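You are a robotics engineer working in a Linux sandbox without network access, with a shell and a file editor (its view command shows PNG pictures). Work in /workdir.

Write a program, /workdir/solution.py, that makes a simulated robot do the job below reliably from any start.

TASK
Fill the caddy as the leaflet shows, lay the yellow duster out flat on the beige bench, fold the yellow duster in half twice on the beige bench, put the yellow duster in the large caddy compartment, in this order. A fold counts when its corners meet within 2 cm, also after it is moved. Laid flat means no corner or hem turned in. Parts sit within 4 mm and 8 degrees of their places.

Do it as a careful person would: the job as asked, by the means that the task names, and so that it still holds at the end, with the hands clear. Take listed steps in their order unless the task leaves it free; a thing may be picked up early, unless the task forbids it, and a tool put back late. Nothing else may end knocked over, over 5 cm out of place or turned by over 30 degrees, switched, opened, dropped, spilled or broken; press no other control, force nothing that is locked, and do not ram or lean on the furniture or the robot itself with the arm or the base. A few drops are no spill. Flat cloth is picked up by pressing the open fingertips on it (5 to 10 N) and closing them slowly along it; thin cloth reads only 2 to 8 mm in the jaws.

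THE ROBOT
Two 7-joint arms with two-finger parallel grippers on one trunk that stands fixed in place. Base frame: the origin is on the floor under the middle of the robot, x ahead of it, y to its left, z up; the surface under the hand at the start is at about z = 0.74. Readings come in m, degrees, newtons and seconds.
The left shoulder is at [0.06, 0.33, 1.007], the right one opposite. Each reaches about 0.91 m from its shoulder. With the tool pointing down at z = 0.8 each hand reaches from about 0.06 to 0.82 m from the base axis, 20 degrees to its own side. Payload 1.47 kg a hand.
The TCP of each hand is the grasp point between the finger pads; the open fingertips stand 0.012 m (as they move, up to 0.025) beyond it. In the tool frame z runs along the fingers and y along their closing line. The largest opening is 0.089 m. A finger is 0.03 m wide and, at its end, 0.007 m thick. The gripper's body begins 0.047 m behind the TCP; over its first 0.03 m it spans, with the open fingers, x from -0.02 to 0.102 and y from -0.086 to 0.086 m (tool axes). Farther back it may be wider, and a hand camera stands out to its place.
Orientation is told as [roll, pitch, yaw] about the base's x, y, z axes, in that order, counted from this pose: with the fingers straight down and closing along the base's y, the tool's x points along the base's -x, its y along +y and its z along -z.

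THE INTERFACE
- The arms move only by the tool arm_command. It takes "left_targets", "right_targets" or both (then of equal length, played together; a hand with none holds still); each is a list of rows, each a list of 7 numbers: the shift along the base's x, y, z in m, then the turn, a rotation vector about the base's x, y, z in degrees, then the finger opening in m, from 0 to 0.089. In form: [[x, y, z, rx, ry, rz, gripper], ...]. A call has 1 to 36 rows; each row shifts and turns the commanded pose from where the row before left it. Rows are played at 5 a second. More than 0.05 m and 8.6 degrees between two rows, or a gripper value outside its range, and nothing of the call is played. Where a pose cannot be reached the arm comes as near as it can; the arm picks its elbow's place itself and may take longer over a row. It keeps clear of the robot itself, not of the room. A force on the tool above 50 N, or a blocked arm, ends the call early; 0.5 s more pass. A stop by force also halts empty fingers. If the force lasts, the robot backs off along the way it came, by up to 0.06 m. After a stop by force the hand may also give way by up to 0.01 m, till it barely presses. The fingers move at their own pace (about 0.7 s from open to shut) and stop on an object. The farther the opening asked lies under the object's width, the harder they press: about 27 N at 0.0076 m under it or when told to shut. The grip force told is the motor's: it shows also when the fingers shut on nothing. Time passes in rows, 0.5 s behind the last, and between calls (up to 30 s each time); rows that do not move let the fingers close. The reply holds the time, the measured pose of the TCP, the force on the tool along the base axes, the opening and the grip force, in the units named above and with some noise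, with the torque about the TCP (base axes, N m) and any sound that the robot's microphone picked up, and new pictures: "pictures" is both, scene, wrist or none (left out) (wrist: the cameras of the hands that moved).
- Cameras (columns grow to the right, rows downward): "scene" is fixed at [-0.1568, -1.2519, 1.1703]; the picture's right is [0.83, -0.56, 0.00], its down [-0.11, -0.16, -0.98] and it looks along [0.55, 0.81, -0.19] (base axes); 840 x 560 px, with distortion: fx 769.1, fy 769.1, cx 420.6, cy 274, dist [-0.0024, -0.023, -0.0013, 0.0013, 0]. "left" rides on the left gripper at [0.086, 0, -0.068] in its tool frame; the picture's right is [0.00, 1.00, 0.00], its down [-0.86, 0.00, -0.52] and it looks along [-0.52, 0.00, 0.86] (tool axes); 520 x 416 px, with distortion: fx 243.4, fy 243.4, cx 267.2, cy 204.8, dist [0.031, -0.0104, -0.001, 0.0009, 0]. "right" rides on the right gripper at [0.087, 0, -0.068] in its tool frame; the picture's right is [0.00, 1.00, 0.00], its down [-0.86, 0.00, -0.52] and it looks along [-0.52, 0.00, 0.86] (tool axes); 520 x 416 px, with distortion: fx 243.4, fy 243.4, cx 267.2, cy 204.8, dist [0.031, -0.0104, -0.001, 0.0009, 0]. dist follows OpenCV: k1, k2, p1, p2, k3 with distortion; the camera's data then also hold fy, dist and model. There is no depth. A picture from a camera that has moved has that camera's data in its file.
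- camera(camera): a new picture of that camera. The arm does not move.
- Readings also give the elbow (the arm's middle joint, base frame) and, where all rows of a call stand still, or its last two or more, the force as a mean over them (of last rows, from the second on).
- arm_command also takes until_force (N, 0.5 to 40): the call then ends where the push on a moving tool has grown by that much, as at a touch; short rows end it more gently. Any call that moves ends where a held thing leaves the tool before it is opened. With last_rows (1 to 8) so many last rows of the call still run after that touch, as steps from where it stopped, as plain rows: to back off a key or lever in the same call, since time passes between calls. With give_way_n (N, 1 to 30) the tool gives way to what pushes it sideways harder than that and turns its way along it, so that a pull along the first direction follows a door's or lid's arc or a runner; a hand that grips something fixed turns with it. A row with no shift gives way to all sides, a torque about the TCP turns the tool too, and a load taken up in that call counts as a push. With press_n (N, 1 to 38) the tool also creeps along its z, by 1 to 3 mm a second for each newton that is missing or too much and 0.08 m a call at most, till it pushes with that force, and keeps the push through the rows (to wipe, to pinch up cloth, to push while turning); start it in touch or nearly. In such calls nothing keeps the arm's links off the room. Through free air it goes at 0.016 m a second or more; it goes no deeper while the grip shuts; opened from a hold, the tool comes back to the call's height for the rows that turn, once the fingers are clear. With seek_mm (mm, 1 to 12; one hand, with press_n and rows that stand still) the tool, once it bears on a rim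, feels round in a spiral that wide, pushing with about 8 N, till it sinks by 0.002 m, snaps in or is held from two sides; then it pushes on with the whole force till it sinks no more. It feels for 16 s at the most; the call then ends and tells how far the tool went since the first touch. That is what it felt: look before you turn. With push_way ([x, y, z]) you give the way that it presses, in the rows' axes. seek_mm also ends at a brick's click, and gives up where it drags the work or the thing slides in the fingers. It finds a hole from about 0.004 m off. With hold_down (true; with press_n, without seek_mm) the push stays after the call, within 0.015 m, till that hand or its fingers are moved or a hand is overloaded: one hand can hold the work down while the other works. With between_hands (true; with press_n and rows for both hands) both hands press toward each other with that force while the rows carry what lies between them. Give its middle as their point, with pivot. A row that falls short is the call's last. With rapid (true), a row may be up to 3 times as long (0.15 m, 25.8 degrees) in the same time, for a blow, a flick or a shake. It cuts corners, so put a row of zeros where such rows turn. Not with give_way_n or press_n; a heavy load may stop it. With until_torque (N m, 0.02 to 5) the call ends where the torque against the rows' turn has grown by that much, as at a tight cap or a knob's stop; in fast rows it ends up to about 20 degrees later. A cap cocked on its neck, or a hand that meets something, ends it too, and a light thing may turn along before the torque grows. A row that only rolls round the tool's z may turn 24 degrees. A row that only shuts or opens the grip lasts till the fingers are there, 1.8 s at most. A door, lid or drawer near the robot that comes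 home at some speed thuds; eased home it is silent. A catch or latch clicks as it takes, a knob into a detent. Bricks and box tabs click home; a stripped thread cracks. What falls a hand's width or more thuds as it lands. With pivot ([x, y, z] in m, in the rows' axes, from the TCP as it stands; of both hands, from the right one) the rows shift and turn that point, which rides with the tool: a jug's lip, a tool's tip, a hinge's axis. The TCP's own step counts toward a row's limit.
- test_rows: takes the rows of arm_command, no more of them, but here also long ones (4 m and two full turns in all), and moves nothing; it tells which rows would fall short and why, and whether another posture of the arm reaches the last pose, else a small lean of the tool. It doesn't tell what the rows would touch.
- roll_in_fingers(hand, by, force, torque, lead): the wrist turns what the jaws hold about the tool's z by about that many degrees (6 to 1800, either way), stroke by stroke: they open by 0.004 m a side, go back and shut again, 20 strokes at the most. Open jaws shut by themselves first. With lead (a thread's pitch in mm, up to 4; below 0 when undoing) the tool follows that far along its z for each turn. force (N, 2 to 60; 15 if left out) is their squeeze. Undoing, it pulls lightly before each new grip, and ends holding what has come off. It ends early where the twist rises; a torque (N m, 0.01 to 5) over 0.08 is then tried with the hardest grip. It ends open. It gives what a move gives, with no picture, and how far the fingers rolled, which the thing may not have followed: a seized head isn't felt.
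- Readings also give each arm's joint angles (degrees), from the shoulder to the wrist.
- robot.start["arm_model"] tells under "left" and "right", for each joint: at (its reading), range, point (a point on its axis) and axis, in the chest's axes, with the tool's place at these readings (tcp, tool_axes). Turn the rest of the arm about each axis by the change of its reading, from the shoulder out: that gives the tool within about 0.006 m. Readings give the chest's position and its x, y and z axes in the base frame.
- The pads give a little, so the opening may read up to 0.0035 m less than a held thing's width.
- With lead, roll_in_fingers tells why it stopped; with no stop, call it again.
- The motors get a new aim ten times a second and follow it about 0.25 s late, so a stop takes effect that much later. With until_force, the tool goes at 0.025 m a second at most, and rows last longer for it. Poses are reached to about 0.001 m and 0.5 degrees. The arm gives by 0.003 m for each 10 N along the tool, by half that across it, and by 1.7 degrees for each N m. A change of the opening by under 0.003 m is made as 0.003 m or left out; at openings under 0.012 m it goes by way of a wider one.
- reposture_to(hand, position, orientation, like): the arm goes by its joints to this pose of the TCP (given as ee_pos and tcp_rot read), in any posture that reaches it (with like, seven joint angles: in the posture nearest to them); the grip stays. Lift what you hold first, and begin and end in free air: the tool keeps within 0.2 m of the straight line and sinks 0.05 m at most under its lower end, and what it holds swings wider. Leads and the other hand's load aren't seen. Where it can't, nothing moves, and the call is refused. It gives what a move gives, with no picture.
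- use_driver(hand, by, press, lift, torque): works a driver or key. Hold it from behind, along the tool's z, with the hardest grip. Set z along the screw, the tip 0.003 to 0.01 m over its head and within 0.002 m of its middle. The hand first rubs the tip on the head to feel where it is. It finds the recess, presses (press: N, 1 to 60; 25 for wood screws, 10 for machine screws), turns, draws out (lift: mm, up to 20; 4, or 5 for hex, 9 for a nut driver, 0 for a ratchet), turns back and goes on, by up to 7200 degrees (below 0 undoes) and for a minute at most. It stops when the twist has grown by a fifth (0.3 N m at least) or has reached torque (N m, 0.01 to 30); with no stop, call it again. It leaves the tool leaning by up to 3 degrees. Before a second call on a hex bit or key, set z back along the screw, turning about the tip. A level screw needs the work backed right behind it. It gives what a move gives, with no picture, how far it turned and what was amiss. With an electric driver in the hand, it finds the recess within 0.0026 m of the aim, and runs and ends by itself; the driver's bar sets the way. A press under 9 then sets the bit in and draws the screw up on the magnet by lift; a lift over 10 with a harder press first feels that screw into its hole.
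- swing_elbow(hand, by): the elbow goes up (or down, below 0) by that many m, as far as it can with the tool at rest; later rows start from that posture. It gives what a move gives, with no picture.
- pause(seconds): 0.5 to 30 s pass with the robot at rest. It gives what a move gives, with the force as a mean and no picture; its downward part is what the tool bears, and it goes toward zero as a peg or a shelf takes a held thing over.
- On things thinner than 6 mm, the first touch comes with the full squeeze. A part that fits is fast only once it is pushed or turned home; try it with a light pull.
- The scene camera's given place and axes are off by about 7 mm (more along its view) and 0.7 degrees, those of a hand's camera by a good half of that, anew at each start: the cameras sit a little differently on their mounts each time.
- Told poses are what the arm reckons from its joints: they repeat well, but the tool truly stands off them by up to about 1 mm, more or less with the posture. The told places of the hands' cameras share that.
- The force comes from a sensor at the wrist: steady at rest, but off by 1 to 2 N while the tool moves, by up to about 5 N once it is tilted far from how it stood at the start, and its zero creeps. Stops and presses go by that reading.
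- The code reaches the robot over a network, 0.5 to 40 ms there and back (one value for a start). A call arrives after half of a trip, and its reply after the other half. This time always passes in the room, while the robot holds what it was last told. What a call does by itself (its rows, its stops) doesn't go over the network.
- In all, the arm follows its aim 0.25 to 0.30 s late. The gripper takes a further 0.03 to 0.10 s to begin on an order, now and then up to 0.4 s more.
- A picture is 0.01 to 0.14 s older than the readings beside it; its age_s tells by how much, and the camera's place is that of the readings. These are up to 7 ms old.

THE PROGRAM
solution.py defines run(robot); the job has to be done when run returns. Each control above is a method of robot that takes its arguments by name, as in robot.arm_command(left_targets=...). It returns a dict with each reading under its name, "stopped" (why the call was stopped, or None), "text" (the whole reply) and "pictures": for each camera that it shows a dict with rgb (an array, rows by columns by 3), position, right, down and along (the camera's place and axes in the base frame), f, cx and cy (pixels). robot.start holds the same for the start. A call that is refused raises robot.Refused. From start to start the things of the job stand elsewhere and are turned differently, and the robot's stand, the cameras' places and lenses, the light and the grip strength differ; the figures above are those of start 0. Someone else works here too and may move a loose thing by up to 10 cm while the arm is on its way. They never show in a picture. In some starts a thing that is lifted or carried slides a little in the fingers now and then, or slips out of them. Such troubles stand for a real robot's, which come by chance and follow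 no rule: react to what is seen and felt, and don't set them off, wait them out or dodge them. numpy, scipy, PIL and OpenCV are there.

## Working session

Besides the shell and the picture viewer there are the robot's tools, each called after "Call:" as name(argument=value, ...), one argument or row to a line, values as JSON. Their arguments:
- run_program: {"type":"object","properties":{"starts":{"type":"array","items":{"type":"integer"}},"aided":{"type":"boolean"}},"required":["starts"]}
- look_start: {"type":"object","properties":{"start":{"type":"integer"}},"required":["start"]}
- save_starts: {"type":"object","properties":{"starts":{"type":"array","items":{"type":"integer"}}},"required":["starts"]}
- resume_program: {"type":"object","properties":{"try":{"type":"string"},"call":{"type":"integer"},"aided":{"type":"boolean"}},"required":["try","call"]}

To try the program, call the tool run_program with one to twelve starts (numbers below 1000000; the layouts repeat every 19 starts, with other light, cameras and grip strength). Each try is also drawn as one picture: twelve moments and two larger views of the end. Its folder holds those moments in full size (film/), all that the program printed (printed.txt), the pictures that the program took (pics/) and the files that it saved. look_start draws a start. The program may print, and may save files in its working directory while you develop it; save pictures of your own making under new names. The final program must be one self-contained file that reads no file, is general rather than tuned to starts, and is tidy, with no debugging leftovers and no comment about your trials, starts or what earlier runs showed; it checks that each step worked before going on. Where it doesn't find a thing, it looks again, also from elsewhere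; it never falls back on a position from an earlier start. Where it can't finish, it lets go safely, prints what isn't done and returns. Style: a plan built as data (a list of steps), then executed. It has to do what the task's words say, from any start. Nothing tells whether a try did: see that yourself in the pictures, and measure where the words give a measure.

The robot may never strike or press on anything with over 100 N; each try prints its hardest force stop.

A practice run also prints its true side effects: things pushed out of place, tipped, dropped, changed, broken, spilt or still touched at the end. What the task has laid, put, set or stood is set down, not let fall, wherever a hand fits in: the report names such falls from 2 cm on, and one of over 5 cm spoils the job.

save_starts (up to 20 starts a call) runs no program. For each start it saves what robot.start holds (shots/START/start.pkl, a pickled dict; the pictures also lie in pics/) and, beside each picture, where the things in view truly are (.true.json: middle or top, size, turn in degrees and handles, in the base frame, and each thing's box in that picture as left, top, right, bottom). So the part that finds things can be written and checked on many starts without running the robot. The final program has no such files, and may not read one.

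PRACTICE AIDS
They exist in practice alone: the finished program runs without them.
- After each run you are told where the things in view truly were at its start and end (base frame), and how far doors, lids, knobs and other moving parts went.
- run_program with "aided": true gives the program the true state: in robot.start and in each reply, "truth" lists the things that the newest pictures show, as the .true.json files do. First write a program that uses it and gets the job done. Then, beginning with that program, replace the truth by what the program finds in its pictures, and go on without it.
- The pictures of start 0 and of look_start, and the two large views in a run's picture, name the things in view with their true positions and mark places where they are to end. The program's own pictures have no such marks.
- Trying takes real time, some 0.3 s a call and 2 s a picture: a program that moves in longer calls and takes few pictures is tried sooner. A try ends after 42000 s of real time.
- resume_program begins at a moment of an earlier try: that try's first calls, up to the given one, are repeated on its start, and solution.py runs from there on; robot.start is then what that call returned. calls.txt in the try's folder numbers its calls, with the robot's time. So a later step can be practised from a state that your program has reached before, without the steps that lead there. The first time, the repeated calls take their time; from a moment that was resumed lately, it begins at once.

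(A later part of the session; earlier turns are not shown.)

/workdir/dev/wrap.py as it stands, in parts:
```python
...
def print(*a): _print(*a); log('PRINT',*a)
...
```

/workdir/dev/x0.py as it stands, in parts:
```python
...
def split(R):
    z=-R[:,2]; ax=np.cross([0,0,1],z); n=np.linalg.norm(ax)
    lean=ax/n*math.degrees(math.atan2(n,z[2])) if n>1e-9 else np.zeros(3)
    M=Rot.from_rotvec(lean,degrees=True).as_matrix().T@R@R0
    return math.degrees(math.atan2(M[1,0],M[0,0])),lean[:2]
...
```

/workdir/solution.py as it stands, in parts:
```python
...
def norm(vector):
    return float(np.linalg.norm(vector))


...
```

```bash
cd /workdir; cat src/00_head.py src/10_hands.py src/20_view.py | grep -v '#DEV'
```

```text
"""Fill a cleaning caddy, then spread, fold and stow a duster, with two arms and their hand cameras."""
import copy
import math
from contextlib import suppress
from dataclasses import dataclass, replace
from functools import partial
from itertools import pairwise, permutations, product
from typing import Callable

import cv2
import numpy as np
from scipy import ndimage
from scipy.optimize import least_squares
from scipy.spatial import ConvexHull, cKDTree
from scipy.spatial.transform import Rotation

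LEFT, RIGHT = HANDS = ("left", "right")
SHOULDER = {LEFT: np.array([0.06, 0.33, 1.007]), RIGHT: np.array([0.06, -0.33, 1.007])}
TOOL_DOWN = np.diag([-1.0, 1.0, -1.0])
CAMERA_IN_TOOL = np.array([0.086, 0.0, -0.068])
CAMERA_TILT = 31.0
OPEN = 0.089
AHEAD, ACROSS, UP = np.eye(3)

BENCH, BENCH_DEPTH = 0.74, 0.6
BEIGE = np.array([1.08, 1.0, 0.82])
CADDY_HALF = np.array([0.103, 0.153])
CADDY_FLOOR = BENCH + 0.003
CADDY_RIM = BENCH + 0.05
CLEAR = BENCH + 0.21


class Trouble(Exception):
    """A step could not be done."""


class Lost(Trouble):
    """Something is not where it was thought to be, in the hand or on the bench."""


# ---------------------------------------------------------------- geometry

def vec(*values):
    return np.array(values, float)


def at(point, z):
    return vec(point[0], point[1], z)


def heading(degrees):
    return vec(math.cos(math.radians(degrees)), math.sin(math.radians(degrees)), 0.0)


def bearing(vector):
    return math.degrees(math.atan2(vector[1], vector[0]))


def level(vector):
    """The horizontal unit vector along the given one."""
    return at(vector, 0.0) / max(math.hypot(vector[0], vector[1]), 1e-9)


def left_of(vector):
    return vec(-vector[1], vector[0], 0.0)


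def norm(vector):
    return float(np.linalg.norm(vector))


def wrap(degrees, period=360.0):
    return (degrees + period / 2) % period - period / 2


def turn(vector):
    return Rotation.from_rotvec(vector, degrees=True).as_matrix()


def tool(yaw, pitch=0.0, roll=0.0):
    """The tool's axes; the camera is on the side opposite to the yaw's heading."""
    return Rotation.from_euler("xyz", [roll, pitch, yaw], degrees=True).as_matrix() @ TOOL_DOWN


def leaning(yaw, lean):
    return turn(at(lean, 0.0)) @ tool(yaw)


def yaw_and_lean(axes):
    back = -axes[:, 2]
    lean = level(np.cross(UP, back)) * math.degrees(math.atan2(math.hypot(back[0], back[1]), back[2]))
    return bearing(-(turn(-lean) @ axes)[:, 0]), lean


def tip_length(opening):
    """How far the fingertips stand beyond the TCP."""
    return math.sqrt(0.055 ** 2 - (opening / 2 - 0.009) ** 2) - 0.030


def box(xs, ys, zs):
    return np.array([(x, y, z) for x in xs for y in ys for z in zs], float)


def rings(*profile, count=24):
    """Points on circles about the z axis, each given by its radius and its height over the bench."""
    return np.array([heading(angle) * radius + UP * (BENCH + height)
                     for radius, height in profile for angle in np.arange(count) * 360 / count])


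def gripper_blocks(opening):
    """Blocks in the tool's frame that hold the pads, fingers, knuckles and links, the body, wrist and camera."""
    pad, finger, knuckle = opening / 2 + vec(0.007, 0.012, 0.032)
    link, tip = opening * 0.4 + 0.051, tip_length(opening)
    return np.array([[(-0.016, 0.016), (-pad, pad), (-0.02, tip)],
                     [(-0.016, 0.016), (-finger, finger), (-0.02, tip - 0.009)],
                     [(-0.016, 0.016), (-knuckle, knuckle), (-0.035, -0.01)],
                     [(-0.016, 0.016), (-link, link), (-0.1, -0.03)],
                     [(-0.03, 0.03), (-0.054, 0.054), (-0.1, -0.045)],
                     [(-0.053, 0.04), (-0.05, 0.05), (-0.2, -0.085)],
                     [(0.03, 0.108), (-0.013, 0.013), (-0.125, -0.058)]])


def finger_parts(opening):
    """The corners, in the tool's frame, of what the hand's camera sees of both fingers."""
    parts = []
    for (xs, (_, outer), zs), inner in zip(gripper_blocks(opening), vec(0.5, 0.5, 0.5, 0.25) * opening):
        parts += [box(xs, (side * inner, side * outer), zs) for side in (-1, 1)]
    return parts


def gripper_corners(place, axes, opening):
    return np.concatenate([box(*block) for block in gripper_blocks(opening)]) @ axes.T + place


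def gripper_gaps(place, axes, opening, points, first_block=0):
    """Each point's distance from the gripper."""
    blocks, local = gripper_blocks(opening)[first_block:], ((points - place) @ axes)[:, None]
    beyond = np.maximum(blocks[:, :, 0] - local, local - blocks[:, :, 1])
    return (np.linalg.norm(np.maximum(beyond, 0), axis=2) + np.minimum(beyond.max(2), 0)).min(1)


@dataclass
class Pose:
    """A place and a turn on the bench, or so much above it."""
    x: float
    y: float
    yaw: float
    lift: float = 0.0

    @property
    def centre(self):
        return vec(self.x, self.y, self.lift)

    @property
    def axes(self):
        return turn(UP * self.yaw)

    def world(self, points):
        return np.asarray(points, float) @ self.axes.T + self.centre

    def local(self, points):
        return (np.asarray(points, float) - self.centre) @ self.axes

    def then(self, inner):
        """The pose on the bench of something given in this one's frame."""
        return Pose(*self.world(inner.centre)[:2], self.yaw + inner.yaw, self.lift + inner.lift)

    def sees(self, other):
        """The other pose in this one's frame."""
        x, y, lift = self.local(other.centre)
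        return Pose(x, y, wrap(other.yaw - self.yaw), lift)


@dataclass
class Lie:
    """Any place and turn of a thing: where its own point `own` is, and its axes."""
    middle: np.ndarray
    axes: np.ndarray
    own: np.ndarray

    @property
    def centre(self):
        return at(self.middle, 0.0)

    def world(self, points):
        return (points - self.own) @ self.axes.T + self.middle

    def shifted(self, shift):
        return replace(self, middle=self.middle + shift)


# ---------------------------------------------------------------- moving

class Arm:
    """The joints of one arm, to choose postures with the elbow upright and to foresee reach."""

    def __init__(self, hand, model, chest):
        self.hand = hand
        self.side = 1 if hand == LEFT else -1
        self.rest = np.array(model["at"], float)
        self.points = np.array([*model["point"], model["tcp"]], float) + chest
        self.spins = np.array(model["axis"], float)
        self.axes = np.array(model["tool_axes"], float).T

    def outward(self, place):
        return bearing(place - SHOULDER[self.hand])

    def forward(self, joints):
        """The joints' places and the TCP, the joints' axes, and the tool's axes."""
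        points, spins, axes = self.points.copy(), self.spins.copy(), np.eye(3)
        for k, own in enumerate(turn(self.spins * (joints - self.rest)[:, None])):
            spins[k] = axes @ self.spins[k]
            axes = axes @ own
            points[k + 1] = points[k] + axes @ (self.points[k + 1] - self.points[k])
        return points, spins, axes @ self.axes

    def solve(self, place, axes):
        """Joint angles for the pose, well within the joints' ends, or None."""
        out = self.outward(place - 0.25 * axes[:, 2])
        wrist = (yaw_and_lean(axes)[0] - out) % 360 - 180
        joints, free = vec(-self.side * out, 10, 0, 105, 0, 65, self.side * wrist), [0, 1, 3, 4, 5, 6]
        for _ in range(25):
            points, spins, now = self.forward(joints)
            error = np.concatenate([place - points[7], 0.3 * Rotation.from_matrix(axes @ now.T).as_rotvec()])
            if norm(error) < 1e-4:
                fine = joints[3] > 42 and joints[3] < 170 and joints[5] > 12 and abs(joints[6]) < 165
                return joints if fine and abs(joints[4]) < 90 else None
            slopes = np.hstack([np.cross(spins, points[7] - points[:7]), 0.3 * spins])[free].T
            change = np.degrees(np.linalg.solve(slopes.T @ slopes + 2e-5 * np.eye(6), slopes.T @ error))
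            joints[free] += change * min(1.0, 25 / np.abs(change).max())
        return None

    def drawn_in(self, joints, distance):
        """The posture with the tool so much nearer to the shoulder, if there is one."""
        points, _, axes = self.forward(joints)
        nearer = self.solve(points[7] - distance * heading(self.outward(points[7])), axes) if distance else None
        return joints if nearer is None else nearer

    def leftmost(self, joints):
        """How far the housings of the elbow and the wrist stand out along y."""
        points, spins, _ = self.forward(joints)
        return max(points[k, 1] + length * spins[k, 1] + radius * math.sqrt(max(1 - spins[k, 1] ** 2, 0))
                   for k, length, radius in ((3, 0.13, 0.045), (5, 0.088, 0.035)))


@dataclass
class Aim:
    """A waypoint of one hand; what is left out stays as it is."""
    place: np.ndarray = None
    axes: np.ndarray = None
    opening: float = None


class Hands:
    """Both arms: their latest readings, their moves and their cameras."""

    def __init__(self, robot):
        self.robot = robot
        self.reading = robot.start
        self.arm = {hand: Arm(hand, robot.start["arm_model"][hand], robot.start["chest position"]) for hand in HANDS}
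        self.aim = {hand: Aim(self.place(hand), self.axes(hand), OPEN) for hand in HANDS}
        self.mount = {hand: np.zeros(6) for hand in HANDS}
        self.gains = {hand: np.ones(3) for hand in HANDS}
        self.walls = SHOULDER[LEFT][:2] + vec(0.75, 0.2)
        self.walls[1] -= min(self.wall_gap(LEFT, self.joints(LEFT), OPEN), 0)

    def place(self, hand):
        return np.array(self.reading[hand + "_ee_pos"], float)

    def axes(self, hand):
        roll, pitch, yaw = self.reading[hand + "_tcp_rot"]
        return tool(yaw, pitch, roll)

    def force(self, hand):
        return np.array(self.reading.get(hand + "_mean force", self.reading[hand + "_wrist_force"]), float)

    def width(self, hand):
        return self.reading[hand + "_grip_width"]

    def squeeze(self, hand):
        return self.reading[hand + "_grip_force"]

    def joints(self, hand):
        return np.array(self.reading[hand + "_joint angles"], float)

    def plan(self, paths, step, spin):
        """Rows along the waypoints. The wrist turns the way that keeps the camera from facing its shoulder."""
        rows, state = {hand: [] for hand in paths}, {}
        for hand in paths:
            yaw, lean = yaw_and_lean(self.aim[hand].axes)
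            wound = self.arm[hand].outward(self.place(hand)) + 180 + self.arm[hand].side * self.joints(hand)[6]
            state[hand] = (self.aim[hand].place, wound + wrap(yaw - wound), lean, self.aim[hand].opening)
        for aims in zip(*paths.values()):
            before, count = dict(state), 1
            for hand, aim in zip(paths, aims):
                place, yaw, lean, opening = state[hand]
                place = place if aim.place is None else aim.place
                if aim.axes is not None:
                    (yaw, lean), out = yaw_and_lean(aim.axes), self.arm[hand].outward(place)
                    yaw = out + (yaw - out) % 360
                state[hand] = (place, yaw, lean, opening if aim.opening is None else aim.opening)
                angle = math.hypot(yaw - before[hand][1], norm(lean - before[hand][2]))
                count = max(count, math.ceil(max(norm(place - before[hand][0]) / step, angle / spin) - 1e-6))
            for hand in paths:
                (start, yaw0, lean0, _), (place, yaw, lean, opening) = before[hand], state[hand]
                stages = [leaning(yaw0 + (yaw - yaw0) * k, lean0 + (lean - lean0) * k)
                          for k in np.linspace(0, 1, count + 1)]
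                for last, following in pairwise(stages):
                    twist = Rotation.from_matrix(following @ last.T).as_rotvec(degrees=True)
                    rows[hand].append([float(value) for value in (*(place - start) / count, *twist, opening)])
        return rows

    def note_aim(self, hand, place, axes, opening):
        """Keeps track of the commanded pose, from which rows count; the readings take out its drift."""
        shift, twist = self.place(hand) - place, Rotation.from_matrix(self.axes(hand) @ axes.T).as_rotvec(degrees=True)
        trust = 1.0 if norm(shift) > 0.002 or norm(twist) > 1.0 else 0.3
        self.aim[hand] = Aim(place + trust * shift, turn(trust * twist) @ axes, opening)

    def play(self, rows, **options):
        """Plays the rows; tells whether all of them were played."""
        for first in range(0, len(next(iter(rows.values()))), 36):
            parts = {hand: its_rows[first:first + 36] for hand, its_rows in rows.items()}
            self.reading = self.robot.arm_command(**{hand + "_targets": parts[hand] for hand in parts}, **options)
            for hand, part in parts.items():
                passed = [(self.aim[hand].place, self.aim[hand].axes)]
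                for row in np.repeat(part, 10, 0) / 10:
                    passed.append((passed[-1][0] + row[:3], turn(row[3:6]) @ passed[-1][1]))
                if self.reading["stopped"]:
                    passed.sort(key=lambda pose: -norm(pose[0] - self.place(hand)))
                self.note_aim(hand, *passed[-1], part[-1][6])
            if self.reading["stopped"] or "out of reach" in self.reading["text"]:
                return False
        return True

    def move(self, paths, step=0.04, spin=8.0, **options):
        return self.play(self.plan(paths, step, spin), **options)

    def go(self, hand, *aims, **options):
        return self.move({hand: aims}, **options)

    def shift(self, hand, offset, **options):
        return self.go(hand, Aim(self.aim[hand].place + offset), **options)

    def wait(self, hands, rows=2):
        return self.move({hand: [Aim()] * rows for hand in hands})

    def grip(self, hands, opening, rows=3):
        return self.move({hand: [Aim(opening=opening)] * rows for hand in hands})

    def wall_gap(self, hand, joints, opening):
        """How far the arm stays from the wall behind the bench and from the one at its left end."""
        points, _, axes = self.arm[hand].forward(joints)
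        gaps = self.walls - gripper_corners(points[7], axes, opening)[:, :2]
        return min(gaps.min(), self.walls[1] - self.arm[hand].leftmost(joints))

    def posture(self, hand, place, axes, opening=OPEN):
        """Joint angles for the pose that keep the arm off the walls, or None."""
        joints = self.arm[hand].solve(place, axes)
        return joints if joints is not None and self.wall_gap(hand, joints, opening) > 0 else None

    def route(self, hand, start, goal, opening):
        """The postures to pass between two; near a wall the arm first swings or draws away from it."""
        options = []
        for draw, swing in product((0, 0.05, 0.1), range(0, 50, 5)):
            detour = [self.arm[hand].drawn_in(joints, draw) + swing * np.eye(7)[0] for joints in (start, goal)]
            way = [start, *detour, goal] if swing or draw else [start, goal]
            gaps = [self.wall_gap(hand, stage, opening) for leg in pairwise(way) for stage in np.linspace(*leg, 14)]
            options.append((min(gaps), way))
            if min(gaps) >= min(gaps[0], gaps[-1], 0):
                return way
        return max(options, key=lambda option: option[0])[1]

    def travel(self, hand, place, axes):
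        """A long way through free air, by the joints; tells whether the hand kept what it held."""
        goal = self.arm[hand].solve(place, axes)
        if goal is None:
            raise Trouble(f"the {hand} hand cannot reach {np.round(place, 2)}")
        for joints in self.route(hand, self.joints(hand), goal, self.aim[hand].opening)[1:]:
            points, _, its_axes = self.arm[hand].forward(joints)
            angles = Rotation.from_matrix(its_axes @ TOOL_DOWN).as_euler("xyz", degrees=True)
            try:
                self.reading = self.robot.reposture_to(hand=hand, position=points[7].tolist(),
                                                       orientation=angles.tolist(), like=joints.tolist())
                self.note_aim(hand, points[7], its_axes, self.aim[hand].opening)
            except self.robot.Refused:
                self.go(hand, Aim(points[7], its_axes))
            if "left the tool" in str(self.reading["stopped"]):
                return False
            if self.reading["stopped"]:
                raise Lost(f"something is in the way of the {hand} hand")
        return True

    def rise(self, hand, z=CLEAR):
        """Goes up to the height; where the arm is too short for that, it draws in on the way."""
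        place, path = self.aim[hand].place, []
        for height in np.arange(z, place[2] + 0.004, -0.03)[::-1]:
            for _ in range(3):
                if self.arm[hand].solve(at(place, height), self.axes(hand)) is None and norm(place[:2]) > 0.6:
                    place = place + 0.01 * level(SHOULDER[hand] - place)
            path.append(Aim(at(place, height)))
        return not path or self.go(hand, *path)

    def come_down_to(self, hand, place, axes):
        """Travels at a clear height to above the pose, or as near to that as the arm reaches, and goes down to it."""
        over = at(place, max(place[2], CLEAR + 0.1 * (1 + axes[2, 2])))
        for _ in range(10):
            if self.arm[hand].solve(over, axes) is None:
                over = over + 0.01 * level(SHOULDER[hand] - place)
        self.rise(hand)
        return self.travel(hand, over, axes) and (norm(over - place) < 0.001 or self.go(hand, Aim(place, axes)))

    def holds(self, hand):
        return self.width(hand) > 0.0015 and self.squeeze(hand) > 1.2

    def let_go(self, hand):
        """Sets down what the hand may hold, right under it, and opens it."""
        if self.holds(hand):
            self.go(hand, Aim(at(self.aim[hand].place, BENCH + 0.03)), step=0.004, until_force=3.0)
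            self.grip([hand], min(self.width(hand) + 0.025, OPEN))

    def park(self, hand):
        self.rise(hand)
        self.travel(hand, SHOULDER[hand] + vec(0.33, -0.2 * (hand == RIGHT), 0.05), tool(180.0))

    def look(self, hand):
        fingers = [part @ self.axes(hand).T + self.place(hand) for part in finger_parts(self.width(hand))]
        return View(self.robot.camera(camera=hand)["pictures"][hand], self.mount[hand], self.gains[hand], fingers)

    def balance(self, hand, view, bench):
        """Takes the colour cast out of the camera's pictures, by points that mostly lie on bare bench."""
        pixels = view.project(bench)
        if view.shows(pixels).any():
            colour = np.median(view.sample(view.smooth, pixels)[view.shows(pixels)], 0)
            self.gains[hand] *= BEIGE * colour[1] / colour

    def look_from(self, hand, place, axes):
        """A picture taken at rest with the tool at that pose."""
        self.rise(hand)
        self.travel(hand, place, axes)
        self.wait([hand], 1)
        return self.look(hand)

    def look_at(self, hand, target, yaw, slant, distance):
        """A picture of the target along about that heading and that far from straight down; None if out of reach."""
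        for change, its_slant in product((0, 15, -15, 30, -30), np.radians((slant, slant - 8))):
            sight = heading(yaw + change) * math.sin(its_slant) - UP * math.cos(its_slant)
            axes = tool(yaw + change, max(CAMERA_TILT - 8 - slant, 0))
            place = target - distance * sight - axes @ CAMERA_IN_TOOL
            place = place - sight * max(CLEAR - place[2], 0) / -sight[2]
            if self.posture(hand, place, axes) is not None:
                return self.look_from(hand, place, axes)
        return None

# ---------------------------------------------------------------- pictures

class View:
    """A hand camera's picture; `mount` corrects the camera's told place (3 in m) and axes (3 in degrees)."""

    def __init__(self, picture, mount, gains, fingers):
        self.picture = picture
        self.mount = mount
        self.rgb = np.float32(picture["rgb"] * gains)
        self.focal = vec(picture["f"], picture.get("fy", picture["f"]))
        self.middle = vec(picture["cx"], picture["cy"])
        self.dist = np.asarray(picture.get("dist", np.zeros(5)), float)
        self.size = vec(self.rgb.shape[1], self.rgb.shape[0])
        self.smooth = cv2.GaussianBlur(self.rgb, (0, 0), 0.8)
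        self.light = self.smooth.mean(2)
        self.fingers = fingers
        self.blank([])

    def frame(self, mount=None):
        mount = self.mount if mount is None else mount
        axes = np.column_stack([self.picture[key] for key in ("right", "down", "along")])
        return self.picture["position"] + axes @ mount[:3], axes @ turn(mount[3:])

    @property
    def eye(self):
        return self.frame()[0]

    def project(self, points, mount=None):
        eye, axes = self.frame(mount)
        seen = (np.asarray(points) - eye) @ axes
        depth = np.maximum(seen[..., 2], 1e-3)
        x, y = np.clip(seen[..., 0] / depth, -2, 2), np.clip(seen[..., 1] / depth, -2, 2)
        k1, k2, p1, p2, k3 = self.dist
        r2 = np.minimum(x * x + y * y, 3.0)
        gain = 1 + r2 * (k1 + r2 * (k2 + r2 * k3))
        bent = np.stack([x * gain + 2 * p1 * x * y + p2 * (r2 + 2 * x * x),
                         y * gain + 2 * p2 * x * y + p1 * (r2 + 2 * y * y)], -1)
        return bent * self.focal + self.middle

    def silhouette(self, bodies, margin):
        """The pixels that the bodies, each given by its points, cover or come near."""
        image = np.zeros(self.light.shape, np.uint8)
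        for points in bodies:
            hull = cv2.convexHull(np.rint(self.project(points)).astype(np.int32))
            cv2.fillConvexPoly(image, hull, 1)
            cv2.polylines(image, [hull], True, 1, 2 * margin)
        return image > 0

    def blank(self, bodies):
        """Marks the gripper and the bodies as hiding what lies behind them."""
        self.clear = ~(self.silhouette(self.fingers, 7) | self.silhouette(bodies, 3))
        self.clear[int(0.89 * self.size[1]):] = False
        return self

    def without(self, bodies):
        return copy.copy(self).blank(bodies)

    def shows(self, pixels):
        """Which pixels lie in the picture, off the gripper and off what is blanked out."""
        return np.all((pixels >= 1) & (pixels <= self.size - 2), -1) & (self.sample(self.clear, pixels) > 0.5)

    def share(self, colour):
        """For each pixel, from 0 to 1, how surely it has the colour."""
        return np.clip((self.smooth @ colour / (self.light + 12) - 0.1) / 0.14, 0, 1)

    def sample(self, image, pixels):
        flat = np.asarray(pixels, np.float32).reshape(-1, 2)
        padded = np.concatenate([flat, np.zeros((-len(flat) % 1000, 2), np.float32)]).reshape(-1, 1000, 2)
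        values = cv2.remap(np.asarray(image, np.float32), padded, None, cv2.INTER_LINEAR)
        return values.reshape(-1, *image.shape[2:])[:len(flat)].reshape(*pixels.shape[:-1], *image.shape[2:])


def grid(centre, half, step, z):
    """Points on a level, indexed by x, then y."""
    xs = centre[0] + np.arange(-round(half[0] / step), round(half[0] / step) + 1) * step
    ys = centre[1] + np.arange(-round(half[1] / step), round(half[1] / step) + 1) * step
    x, y = np.meshgrid(xs, ys, indexing="ij")
    return np.stack([x, y, np.full_like(x, z)], -1)


def peak(profiles):
    """Where each row of values is highest, between the samples, and how high."""
    rows = np.arange(len(profiles))
    best = np.clip(np.argmax(profiles, 1), 1, profiles.shape[1] - 2)
    low, top, high = (profiles[rows, best + k] for k in (-1, 0, 1))
    return best + np.clip((low - high) / np.minimum(2 * (low + high - 2 * top), -1e-6), -1, 1), top
```

Call:
run_program(
  starts=[500,501,502,503,504,505,506,507,508,509],
)

```text
start 500: the program ran to its end; ended at 728 s after 442 calls; force stops 0; side effects: none; picture: runs/088_start500/film.png
truly, at the start (base frame, m): caddy middle [0.516, 0.277, 0.765], turned -91.0 degrees; long divider middle [0.344, 0.31, 0.765], turned -90.0 degrees; short divider middle [0.379, 0.376, 0.765], turned -90.0 degrees; short divider middle [0.379, 0.244, 0.765], turned -90.0 degrees; glass spray bottle middle [0.266, 0.065, 0.816], turned 151.0 degrees; cream cleaner bottle middle [0.266, 0.286, 0.811], turned 172.0 degrees; pink sponge middle [0.302, 0.515, 0.77], turned 37.0 degrees; yellow duster middle [0.484, -0.109, 0.755], its own corners [[0.541, -0.049, 0.743], [0.599, -0.139, 0.741], [0.389, -0.112, 0.741], [0.429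, 0.029, 0.741]], 41% lying open; beige bench top [0.53, -0.38, 0.74], turned -90.0 degrees; large caddy compartment top [0.516, 0.331, 0.743], turned -91.0 degrees; leaflet middle [0.734, 0.31, 0.873], turned -90.0 degrees
truly, at the end (base frame, m): caddy middle [0.516, 0.277, 0.765], turned -90.0 degrees; long divider middle [0.516, 0.231, 0.766], turned 180.0 degrees; short divider middle [0.481, 0.177, 0.766], turned 90.0 degrees; short divider middle [0.55, 0.176, 0.766], turned -90.0 degrees; glass spray bottle middle [0.582, 0.175, 0.82], turned -93.0 degrees; cream cleaner bottle middle [0.516, 0.177, 0.815], turned -91.0 degrees; pink sponge middle [0.449, 0.178, 0.774], turned -90.0 degrees; yellow duster middle [0.516, 0.338, 0.748], its own corners [[0.435, 0.401, 0.745], [0.441, 0.394, 0.749], [0.439, 0.403, 0.747], [0.438, 0.395, 0.747]], 27% lying open; beige bench top [0.53, -0.38, 0.74], turned -90.0 degrees; large caddy compartment top [0.517, 0.331, 0.743], turned -90.0 degrees; leaflet middle [0.734, 0.31, 0.873], turned -90.0 degrees
The job is done.

start 501: the program ran to its end; ended at 727 s after 452 calls; force stops 0; side effects: none; picture: runs/088_start501/film.png
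truly, at the start (base frame, m): caddy middle [0.65, 0.412, 0.765], turned -89.0 degrees; long divider middle [0.494, 0.36, 0.765], turned -90.0 degrees; short divider middle [0.529, 0.426, 0.765], turned -90.0 degrees; short divider middle [0.529, 0.294, 0.765], turned -90.0 degrees; glass spray bottle middle [0.388, 0.131, 0.816], turned 117.0 degrees; cream cleaner bottle middle [0.429, 0.312, 0.811], turned -50.0 degrees; pink sponge middle [0.425, 0.469, 0.77], turned -73.0 degrees; yellow duster middle [0.572, -0.124, 0.754], its own corners [[0.629, -0.033, 0.742], [0.684, -0.114, 0.741], [0.456, -0.186, 0.741], [0.489, -0.023, 0.741]], 42% lying open; beige bench top [0.68, -0.33, 0.74], turned -90.0 degrees; large caddy compartment top [0.649, 0.466, 0.743], turned -89.0 degrees
truly, at the end (base frame, m): caddy middle [0.657, 0.412, 0.765], turned -89.0 degrees; long divider middle [0.657, 0.366, 0.766], turned 1.0 degrees; short divider middle [0.624, 0.31, 0.766], turned 91.0 degrees; short divider middle [0.692, 0.312, 0.766], turned -89.0 degrees; glass spray bottle middle [0.727, 0.313, 0.82], turned -90.0 degrees; cream cleaner bottle middle [0.658, 0.311, 0.815], turned -89.0 degrees; pink sponge middle [0.59, 0.31, 0.774], turned -89.0 degrees; yellow duster middle [0.647, 0.47, 0.748], its own corners [[0.569, 0.536, 0.747], [0.575, 0.539, 0.747], [0.574, 0.537, 0.749], [0.569, 0.531, 0.745]], 27% lying open; beige bench top [0.68, -0.33, 0.74], turned -90.0 degrees; large caddy compartment top [0.656, 0.466, 0.743], turned -89.0 degrees
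The job is done.

start 502: the program ran to its end; ended at 743 s after 431 calls; force stops 0; side effects: none; picture: runs/088_start502/film.png
truly, at the start (base frame, m): caddy middle [0.72, 0.41, 0.765], turned -90.0 degrees; long divider middle [0.544, 0.41, 0.765], turned -90.0 degrees; short divider middle [0.579, 0.476, 0.765], turned -90.0 degrees; short divider middle [0.579, 0.344, 0.765], turned -90.0 degrees; glass spray bottle middle [0.494, 0.251, 0.816], turned 73.0 degrees; cream cleaner bottle middle [0.464, 0.323, 0.811], turned 174.0 degrees; pink sponge middle [0.468, 0.408, 0.77], turned -100.0 degrees; yellow duster middle [0.698, 0.001, 0.756], its own corners [[0.752, 0.066, 0.741], [0.795, -0.027, 0.741], [0.556, -0.037, 0.741], [0.717, 0.089, 0.741]], 32% lying open; beige bench top [0.73, -0.28, 0.74], turned -90.0 degrees; large caddy compartment top [0.72, 0.464, 0.743], turned -90.0 degrees
truly, at the end (base frame, m): caddy middle [0.72, 0.413, 0.765], turned -90.0 degrees; long divider middle [0.72, 0.367, 0.766], turned -180.0 degrees; short divider middle [0.687, 0.312, 0.766], turned 90.0 degrees; short divider middle [0.755, 0.312, 0.766], turned 90.0 degrees; glass spray bottle middle [0.787, 0.313, 0.82], turned -87.0 degrees; cream cleaner bottle middle [0.721, 0.313, 0.815], turned -90.0 degrees; pink sponge middle [0.653, 0.311, 0.774], turned -89.0 degrees; yellow duster middle [0.721, 0.469, 0.748], its own corners [[0.65, 0.54, 0.747], [0.651, 0.536, 0.745], [0.653, 0.539, 0.753], [0.652, 0.544, 0.747]], 27% lying open; beige bench top [0.73, -0.28, 0.74], turned -90.0 degrees; large caddy compartment top [0.72, 0.467, 0.743], turned -90.0 degrees
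The job is done.

start 503: the program ran to its end; ended at 832 s after 487 calls; force stops 0; side effects: none; picture: runs/088_start503/film.png
truly, at the start (base frame, m): caddy middle [0.562, 0.346, 0.765], turned -89.0 degrees; long divider middle [0.394, 0.36, 0.765], turned -90.0 degrees; short divider middle [0.429, 0.426, 0.765], turned -90.0 degrees; short divider middle [0.429, 0.294, 0.765], turned -90.0 degrees; glass spray bottle middle [0.318, 0.144, 0.816], turned 154.0 degrees; cream cleaner bottle middle [0.401, 0.561, 0.811], turned 145.0 degrees; pink sponge middle [0.344, 0.295, 0.77], turned -81.0 degrees; yellow duster middle [0.504, -0.068, 0.756], its own corners [[0.578, -0.021, 0.741], [0.619, -0.115, 0.741], [0.399, -0.081, 0.741], [0.487, 0.032, 0.741]], 36% lying open; beige bench top [0.58, -0.33, 0.74], turned -90.0 degrees; large caddy compartment top [0.561, 0.4, 0.743], turned -89.0 degrees; leaflet middle [0.784, 0.344, 0.873], turned -91.0 degrees
truly, at the end (base frame, m): caddy middle [0.562, 0.346, 0.765], turned -89.0 degrees; long divider middle [0.562, 0.3, 0.766], turned -179.0 degrees; short divider middle [0.529, 0.244, 0.766], turned 91.0 degrees; short divider middle [0.598, 0.246, 0.766], turned -89.0 degrees; glass spray bottle middle [0.63, 0.247, 0.82], turned -91.0 degrees; cream cleaner bottle middle [0.562, 0.246, 0.815], turned -89.0 degrees; pink sponge middle [0.495, 0.246, 0.774], turned -89.0 degrees; yellow duster middle [0.553, 0.403, 0.748], its own corners [[0.479, 0.473, 0.748], [0.486, 0.476, 0.748], [0.484, 0.475, 0.751], [0.478, 0.469, 0.745]], 27% lying open; beige bench top [0.58, -0.33, 0.74], turned -90.0 degrees; large caddy compartment top [0.561, 0.4, 0.743], turned -89.0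 degrees
The job is done.

start 504: the program ran to its end; ended at 785 s after 443 calls; force stops 0; side effects: none; picture: runs/088_start504/film.png
truly, at the start (base frame, m): caddy middle [0.712, 0.426, 0.765], turned -92.0 degrees; long divider middle [0.544, 0.41, 0.765], turned -90.0 degrees; short divider middle [0.579, 0.476, 0.765], turned -90.0 degrees; short divider middle [0.579, 0.344, 0.765], turned -90.0 degrees; glass spray bottle middle [0.473, 0.32, 0.816], turned 35.0 degrees; cream cleaner bottle middle [0.521, 0.608, 0.811], turned 111.0 degrees; pink sponge middle [0.475, 0.416, 0.77], turned -88.0 degrees; yellow duster middle [0.682, -0.029, 0.755], its own corners [[0.761, 0.038, 0.741], [0.803, -0.065, 0.741], [0.58, -0.041, 0.741], [0.642, 0.094, 0.741]], 40% lying open; beige bench top [0.73, -0.28, 0.74], turned -90.0 degrees; large caddy compartment top [0.714, 0.48, 0.743], turned -92.0 degrees
truly, at the end (base frame, m): caddy middle [0.713, 0.425, 0.765], turned -92.0 degrees; long divider middle [0.712, 0.379, 0.766], turned 178.0 degrees; short divider middle [0.675, 0.325, 0.766], turned -92.0 degrees; short divider middle [0.743, 0.323, 0.766], turned -92.0 degrees; glass spray bottle middle [0.776, 0.322, 0.82], turned -93.0 degrees; cream cleaner bottle middle [0.709, 0.326, 0.815], turned -92.0 degrees; pink sponge middle [0.641, 0.326, 0.774], turned -92.0 degrees; yellow duster middle [0.721, 0.482, 0.748], its own corners [[0.652, 0.557, 0.747], [0.654, 0.555, 0.748], [0.652, 0.552, 0.752], [0.652, 0.555, 0.745]], 27% lying open; beige bench top [0.73, -0.28, 0.74], turned -90.0 degrees; large caddy compartment top [0.715, 0.479, 0.743], turned -92.0 degrees
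The job is done.

start 505: the program ran to its end; ended at 707 s after 423 calls; force stops 0; side effects: none; picture: runs/088_start505/film.png
truly, at the start (base frame, m): caddy middle [0.62, 0.41, 0.765], turned -90.0 degrees; long divider middle [0.444, 0.41, 0.765], turned -90.0 degrees; short divider middle [0.479, 0.476, 0.765], turned -90.0 degrees; short divider middle [0.479, 0.344, 0.765], turned -90.0 degrees; glass spray bottle middle [0.387, 0.31, 0.816], turned -43.0 degrees; cream cleaner bottle middle [0.448, 0.591, 0.811], turned 69.0 degrees; pink sponge middle [0.396, 0.421, 0.77], turned -100.0 degrees; yellow duster middle [0.525, -0.057, 0.757], its own corners [[0.58, 0.012, 0.742], [0.641, -0.052, 0.743], [0.409, -0.121, 0.741], [0.492, 0.028, 0.752]], 37% lying open; beige bench top [0.63, -0.28, 0.74], turned -90.0 degrees; large caddy compartment top [0.62, 0.464, 0.743], turned -90.0 degrees; leaflet middle [0.834, 0.41, 0.873], turned -90.0 degrees
truly, at the end (base frame, m): caddy middle [0.62, 0.409, 0.765], turned -90.0 degrees; long divider middle [0.621, 0.362, 0.766], turned -180.0 degrees; short divider middle [0.586, 0.308, 0.766], turned -90.0 degrees; short divider middle [0.655, 0.307, 0.766], turned 90.0 degrees; glass spray bottle middle [0.689, 0.308, 0.82], turned -91.0 degrees; cream cleaner bottle middle [0.621, 0.307, 0.815], turned -90.0 degrees; pink sponge middle [0.553, 0.308, 0.774], turned -90.0 degrees; yellow duster middle [0.623, 0.466, 0.748], its own corners [[0.545, 0.535, 0.745], [0.552, 0.529, 0.753], [0.549, 0.534, 0.752], [0.549, 0.53, 0.747]], 28% lying open; beige bench top [0.63, -0.28, 0.74], turned -90.0 degrees; large caddy compartment top [0.62, 0.463, 0.743], turned -90.0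 degrees
The job is done.

start 506: the program ran to its end; ended at 686 s after 423 calls; force stops 0; side effects: none; picture: runs/088_start506/film.png
truly, at the start (base frame, m): caddy middle [0.67, 0.36, 0.765], turned -90.0 degrees; long divider middle [0.494, 0.36, 0.765], turned -90.0 degrees; short divider middle [0.529, 0.426, 0.765], turned -90.0 degrees; short divider middle [0.529, 0.294, 0.765], turned -90.0 degrees; glass spray bottle middle [0.592, 0.572, 0.816], turned -27.0 degrees; cream cleaner bottle middle [0.42, 0.539, 0.811], turned -168.0 degrees; pink sponge middle [0.424, 0.184, 0.77], turned -71.0 degrees; yellow duster middle [0.63, -0.079, 0.755], its own corners [[0.724, -0.023, 0.741], [0.755, -0.11, 0.741], [0.509, -0.161, 0.741], [0.584, 0.029, 0.741]], 39% lying open; beige bench top [0.68, -0.33, 0.74], turned -90.0 degrees; large caddy compartment top [0.67, 0.414, 0.743], turned -90.0 degrees
truly, at the end (base frame, m): caddy middle [0.67, 0.36, 0.765], turned -90.0 degrees; long divider middle [0.671, 0.314, 0.766], turned -180.0 degrees; short divider middle [0.637, 0.259, 0.766], turned 90.0 degrees; short divider middle [0.705, 0.259, 0.766], turned -90.0 degrees; glass spray bottle middle [0.738, 0.261, 0.82], turned -90.0 degrees; cream cleaner bottle middle [0.671, 0.262, 0.815], turned -91.0 degrees; pink sponge middle [0.603, 0.26, 0.774], turned -89.0 degrees; yellow duster middle [0.674, 0.418, 0.748], its own corners [[0.602, 0.488, 0.748], [0.604, 0.489, 0.749], [0.602, 0.487, 0.75], [0.602, 0.484, 0.745]], 27% lying open; beige bench top [0.68, -0.33, 0.74], turned -90.0 degrees; large caddy compartment top [0.67, 0.414, 0.743], turned -90.0 degrees
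The job is done.

start 507: the program ran to its end; ended at 903 s after 531 calls; force stops 0; side effects: none; picture: runs/088_start507/film.png
truly, at the start (base frame, m): caddy middle [0.57, 0.46, 0.765], turned -90.0 degrees; long divider middle [0.394, 0.46, 0.765], turned -90.0 degrees; short divider middle [0.429, 0.526, 0.765], turned -90.0 degrees; short divider middle [0.429, 0.394, 0.765], turned -90.0 degrees; glass spray bottle middle [0.332, 0.344, 0.816], turned 164.0 degrees; cream cleaner bottle middle [0.338, 0.617, 0.811], turned -140.0 degrees; pink sponge middle [0.333, 0.425, 0.77], turned 161.0 degrees; yellow duster middle [0.463, 0.045, 0.755], its own corners [[0.538, 0.106, 0.746], [0.581, 0.005, 0.741], [0.338, 0.015, 0.741], [0.434, 0.155, 0.741]], 39% lying open; beige bench top [0.58, -0.23, 0.74], turned -90.0 degrees; large caddy compartment top [0.57, 0.514, 0.743], turned -90.0 degrees; leaflet middle [0.79, 0.447, 0.873], turned -90.0 degrees
truly, at the end (base frame, m): caddy middle [0.571, 0.46, 0.765], turned -90.0 degrees; long divider middle [0.571, 0.413, 0.766], turned -180.0 degrees; short divider middle [0.537, 0.359, 0.766], turned -90.0 degrees; short divider middle [0.605, 0.359, 0.766], turned -90.0 degrees; glass spray bottle middle [0.639, 0.36, 0.82], turned -89.0 degrees; cream cleaner bottle middle [0.571, 0.359, 0.815], turned -90.0 degrees; pink sponge middle [0.504, 0.358, 0.774], turned -90.0 degrees; yellow duster middle [0.572, 0.515, 0.748], its own corners [[0.502, 0.589, 0.746], [0.504, 0.591, 0.751], [0.504, 0.587, 0.752], [0.502, 0.581, 0.745]], 27% lying open; beige bench top [0.58, -0.23, 0.74], turned -90.0 degrees; large caddy compartment top [0.571, 0.514, 0.743], turned -90.0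 degrees
The job is done.

start 508: the program ran to its end; ended at 871 s after 549 calls; force stops 0; side effects: none; picture: runs/088_start508/film.png
truly, at the start (base frame, m): caddy middle [0.52, 0.46, 0.765], turned -90.0 degrees; long divider middle [0.344, 0.46, 0.765], turned -90.0 degrees; short divider middle [0.379, 0.526, 0.765], turned -90.0 degrees; short divider middle [0.379, 0.394, 0.765], turned -90.0 degrees; glass spray bottle middle [0.273, 0.223, 0.816], turned -165.0 degrees; cream cleaner bottle middle [0.338, 0.665, 0.811], turned -159.0 degrees; pink sponge middle [0.282, 0.423, 0.77], turned 104.0 degrees; yellow duster middle [0.482, 0.011, 0.755], its own corners [[0.55, 0.06, 0.743], [0.588, -0.023, 0.741], [0.362, -0.095, 0.744], [0.442, 0.159, 0.741]], 44% lying open; beige bench top [0.53, -0.23, 0.74], turned -90.0 degrees; large caddy compartment top [0.52, 0.514, 0.743], turned -90.0 degrees; leaflet middle [0.734, 0.46, 0.873], turned -90.0 degrees
truly, at the end (base frame, m): caddy middle [0.52, 0.46, 0.765], turned -90.0 degrees; long divider middle [0.52, 0.414, 0.766], turned -180.0 degrees; short divider middle [0.487, 0.359, 0.766], turned -90.0 degrees; short divider middle [0.555, 0.359, 0.766], turned -90.0 degrees; glass spray bottle middle [0.588, 0.361, 0.82], turned -91.0 degrees; cream cleaner bottle middle [0.52, 0.36, 0.815], turned -90.0 degrees; pink sponge middle [0.453, 0.362, 0.774], turned -90.0 degrees; yellow duster middle [0.515, 0.52, 0.748], its own corners [[0.434, 0.586, 0.745], [0.442, 0.578, 0.749], [0.441, 0.584, 0.747], [0.438, 0.577, 0.747]], 27% lying open; beige bench top [0.53, -0.23, 0.74], turned -90.0 degrees; large caddy compartment top [0.52, 0.514, 0.743], turned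 -90.0 degrees; leaflet middle [0.734, 0.46, 0.873], turned -90.0 degrees
Looking again: the glass spray does not stand where it was put.
The job is done.

start 509: the program ran to its end; ended at 698 s after 428 calls; force stops 0; side effects: none; picture: runs/088_start509/film.png
truly, at the start (base frame, m): caddy middle [0.62, 0.41, 0.765], turned -90.0 degrees; long divider middle [0.444, 0.41, 0.765], turned -90.0 degrees; short divider middle [0.479, 0.476, 0.765], turned -90.0 degrees; short divider middle [0.479, 0.344, 0.765], turned -90.0 degrees; glass spray bottle middle [0.393, 0.277, 0.816], turned 11.0 degrees; cream cleaner bottle middle [0.452, 0.6, 0.811], turned 1.0 degrees; pink sponge middle [0.375, 0.453, 0.77], turned 114.0 degrees; yellow duster middle [0.498, -0.036, 0.755], its own corners [[0.552, 0.029, 0.745], [0.612, -0.047, 0.741], [0.406, -0.166, 0.741], [0.433, 0.078, 0.741]], 38% lying open; beige bench top [0.63, -0.28, 0.74], turned -90.0 degrees; large caddy compartment top [0.62, 0.464, 0.743], turned -90.0 degrees
truly, at the end (base frame, m): caddy middle [0.622, 0.41, 0.765], turned -90.0 degrees; long divider middle [0.622, 0.365, 0.766], turned -180.0 degrees; short divider middle [0.587, 0.31, 0.766], turned -90.0 degrees; short divider middle [0.656, 0.309, 0.766], turned 90.0 degrees; glass spray bottle middle [0.69, 0.311, 0.82], turned -92.0 degrees; cream cleaner bottle middle [0.623, 0.31, 0.815], turned -91.0 degrees; pink sponge middle [0.555, 0.311, 0.774], turned -89.0 degrees; yellow duster middle [0.617, 0.467, 0.748], its own corners [[0.539, 0.535, 0.745], [0.544, 0.527, 0.75], [0.543, 0.538, 0.747], [0.541, 0.531, 0.747]], 27% lying open; beige bench top [0.63, -0.28, 0.74], turned -90.0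 degrees; large caddy compartment top [0.621, 0.464, 0.743], turned -90.0 degrees
The job is done.
```

```bash
cd /workdir; cp -r src src_ctx15a; cp solution.py solution_088.py; ls runs/088_start500 | head; cat tools/sum.py | head -60
```

```text
calls.txt
film
film.png
pics
printed.txt
solution.py
"""sum.py RUN.. : one line per start of a full aided job"""
import glob,re,sys,numpy as np
for f in sorted(sum((glob.glob(f'/workdir/runs/{a}_*/log.txt') for a in sys.argv[1:]),[])):
    out=[]; sits={}; t=0; step=''
    for l in open(f):
        m=re.match(r'  #\d+ (\d+)s',l)
        if m: t=int(m[1])
        if l.startswith('STEP'):
            step=l[5:].strip()
            if step.startswith('lay'): out.append(f'@{t}')
        if 'left the tool' in l: out.append('SLIP')
        m=re.match(r'SITS (.*?) \(.* true \((.*?),(.*?),([^,]*?)[,)]',l)
        if m: sits[m[1]]=(np.hypot(float(m[2]),float(m[3])),abs((float(m[4])+90)%180-90 if 'divider' in m[1] else float(m[4])))
        m=re.match(r'SEE .* open ([\d.]+) .* z \[(.*)\]',l)
        if m and step.startswith('lay'): out.append('/'.join(m[2].split(', ')) if float(m[1])>0.9 else '.')
        m=re.match(r'PEEK (halved|quartered|stowed) .* gaps \[(.*?)\]',l)
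        if m: g=sorted(map(int,m[2].split(','))); out.append(m[1][0].upper()+str(g[1] if m[1]=='halved' else g[-1]))
        m=re.match(r'STOWED \S+ (\S+) \[(.*?)\] ruf (\d+)',l)
        if m: out.append(f"(s{float(m[1])*1000:.0f} {max(map(float,m[2].split())):.0f} r{m[3]})")
        if l.startswith('TAKE'): out.append('w%.1f'%(float(l.split()[1])*1000))
        if l.startswith('FETCH'): out.append('F')
        if l.startswith('PRINT'): out.append('{'+l[6:].strip().replace('The job is done.','done').replace('Looking again: ','').replace('the duster','D').replace('Could not ','!')[:70]+'}')
    print(f.split('/')[-2][9:],'fit %.1fmm %.1f°'%tuple(np.max(list(sits.values()),0)) if sits else '',' '.join(out).replace('. .','..').replace('. .','..')[:420],t)
```

View /workdir/runs/088_start501/film.png

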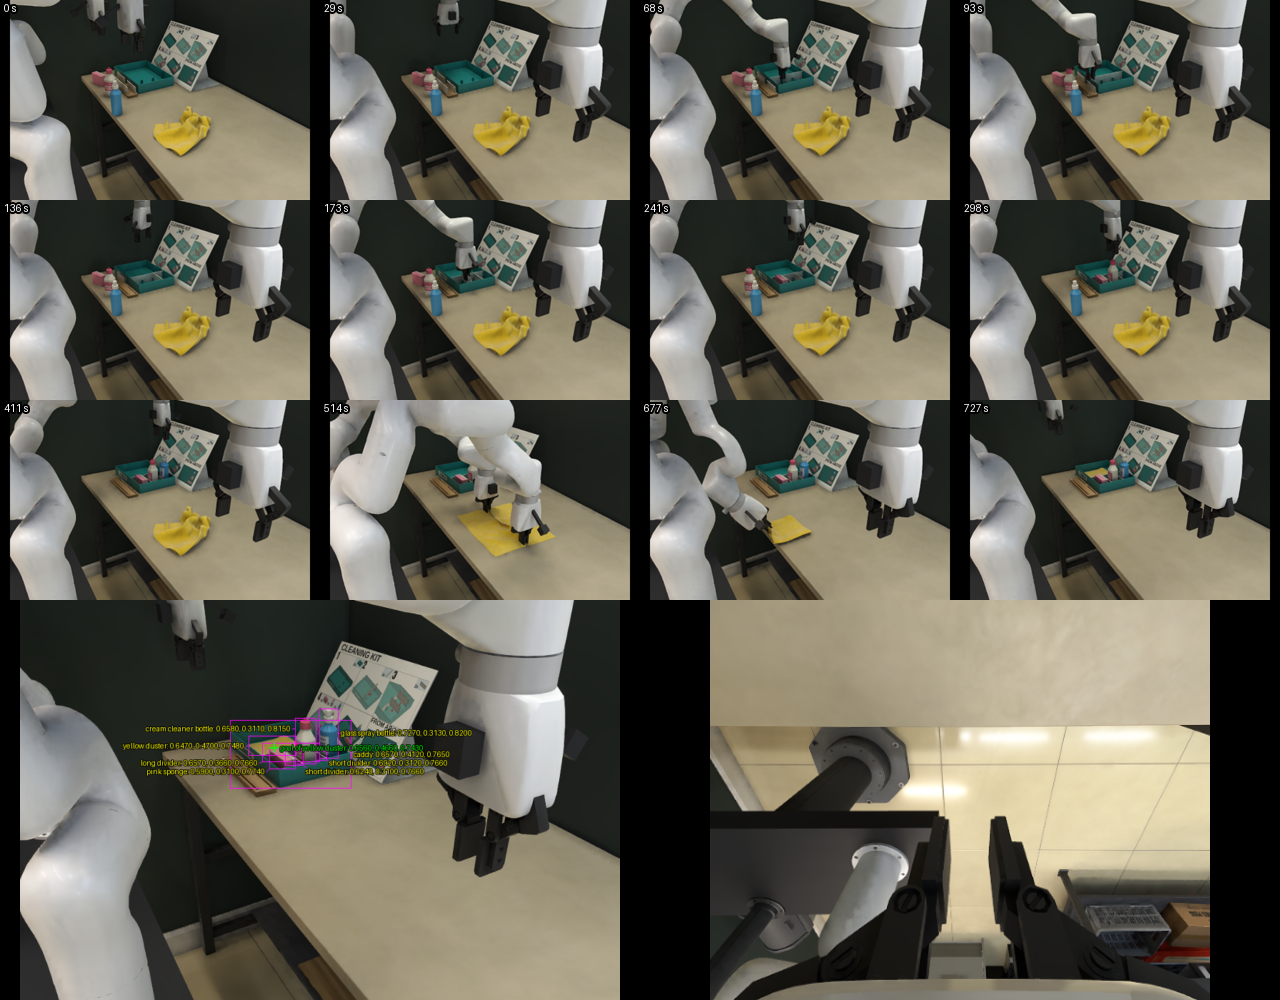

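```bash
cd /workdir; cat > tools/judge.py <<'E'
"""judge.py < lines: start caddy(x y yaw) long(x y yaw) short short spray cleaner sponge, then 12 corner numbers (mm, deg)"""
import sys,numpy as np
from itertools import combinations
for l in sys.stdin:
    v=np.array(l.split(),float)
    if not len(v): continue
    P=v[1:22].reshape(7,3); C=v[22:].reshape(4,3)
    want=np.array([(0,-46),(-34,-101),(34,-101),(68,-100.3),(0,-100.3),(-68,-100.3)])
    best=None
    for d in np.arange(-.5,.51,.1):
        a=np.radians(P[0,2]+90+d); R=np.array([[np.cos(a),-np.sin(a)],[np.sin(a),np.cos(a)]])
        e=np.linalg.norm((P[1:,:2]-P[0,:2])@R-want,axis=1)
        if best is None or e[:3].sum()<best[:3].sum(): best=e
    ang=np.abs((P[4:,2]-P[0,2]+180)%360-180)
    print(int(v[0]),'parts mm',np.round(best,1),'deg',ang.max(),'corners mm',round(max(np.linalg.norm(a-b) for a,b in combinations(C,2)),1))
E
python tools/judge.py <<'E'
500 516 277 -90 516 231 180 481 177 90 550 176 -90 582 175 -93 516 177 -91 449 178 -90 435 401 745 441 394 749 439 403 747 438 395 747
501 657 412 -89 657 366 1 624 310 91 692 312 -89 727 313 -90 658 311 -89 590 310 -89 569 536 747 575 539 747 574 537 749 569 531 745
502 720 413 -90 720 367 180 687 312 90 755 312 90 787 313 -87 721 313 -90 653 311 -89 650 540 747 651 536 745 653 539 753 652 544 747
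503 562 346 -89 562 300 -179 529 244 91 598 246 -89 630 247 -91 562 246 -89 495 246 -89 479 473 748 486 476 748 484 475 751 478 469 745
504 713 425 -92 712 379 178 675 325 -92 743 323 -92 776 322 -93 709 326 -92 641 326 -92 652 557 747 654 555 748 652 552 752 652 555 745
505 620 409 -90 621 362 180 586 308 -90 655 307 90 689 308 -91 621 307 -90 553 308 -90 545 535 745 552 529 753 549 534 752 549 530 747
506 670 360 -90 671 314 180 637 259 90 705 259 -90 738 261 -90 671 262 -91 603 260 -89 602 488 748 604 489 749 602 487 750 602 484 745
507 571 460 -90 571 413 180 537 359 -90 605 359 -90 639 360 -89 571 359 -90 504 358 -90 502 589 746 504 591 751 504 587 752 502 581 745
508 520 460 -90 520 414 180 487 359 -90 555 359 -90 588 361 -91 520 360 -90 453 362 -90 434 586 745 442 578 749 441 584 747 438 577 747
509 622 410 -90 622 365 180 587 310 -90 656 309 90 690 311 -92 623 310 -91 555 311 -89 539 535 745 544 527 750 543 538 747 541 531 747
E
grep -c "left the tool" runs/088_*/calls.txt; grep -n "#" solution.py | head -30; head -5 runs/088_start508/calls.txt | cut -c1-200
```

```text
500 parts mm [0.  1.4 0.  2.6 0.3 1.6] deg 3.0 corners mm 10.0
501 parts mm [0.5 0.7 0.6 1.1 0.7 1. ] deg 1.0 corners mm 10.2
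502 parts mm [0.4 0.3 0.3 1.9 0.3 1.1] deg 3.0 corners mm 8.8
503 parts mm [0.7 0.8 0.6 1.6 1.6 1.5] deg 2.0 corners mm 11.0
504 parts mm [0.8 0.4 0.3 1.1 1.2 1.4] deg 1.0 corners mm 7.6
505 parts mm [1.4 0.  1.4 1.2 2.  1.2] deg 1.0 corners mm 12.2
506 parts mm [0.6 0.3 0.3 1.1 2.3 0.9] deg 1.0 corners mm 6.7
507 parts mm [1.  0.  0.  0.3 0.7 2. ] deg 1.0 corners mm 11.8
508 parts mm [0.4 0.3 0.3 1.1 0.9 2.9] deg 1.0 corners mm 12.0
509 parts mm [1.  1.4 0.  1.3 1.  1.6] deg 2.0 corners mm 11.4
runs/088_start500/calls.txt:0
runs/088_start501/calls.txt:0
runs/088_start502/calls.txt:0
runs/088_start503/calls.txt:0
runs/088_start504/calls.txt:0
runs/088_start505/calls.txt:0
runs/088_start506/calls.txt:0
runs/088_start507/calls.txt:0
runs/088_start508/calls.txt:0
runs/088_start509/calls.txt:0
41:# ---------------------------------------------------------------- geometry
192:# ---------------------------------------------------------------- moving
454:# ---------------------------------------------------------------- pictures
542:# ---------------------------------------------------------------- rigid things
757:# ---------------------------------------------------------------- finding a fallen part
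865:# ---------------------------------------------------------------- choosing a grip
975:# ---------------------------------------------------------------- planning how to stand a fallen part up
1193:# ---------------------------------------------------------------- keeping track of the kit
1410:# ---------------------------------------------------------------- filling the caddy
1767:# ---------------------------------------------------------------- seeing the duster
1953:# ---------------------------------------------------------------- handling the duster
1962:# Ways to lay hanging cloth, as (x, height): first from the bench's edge, then from where the hands end.
2404:# ---------------------------------------------------------------- the job
1 2.8 s reposture_to
2 6.6 s reposture_to
3 7.3 s arm_command
4 7.3 s camera
5 7.5 s camera
```

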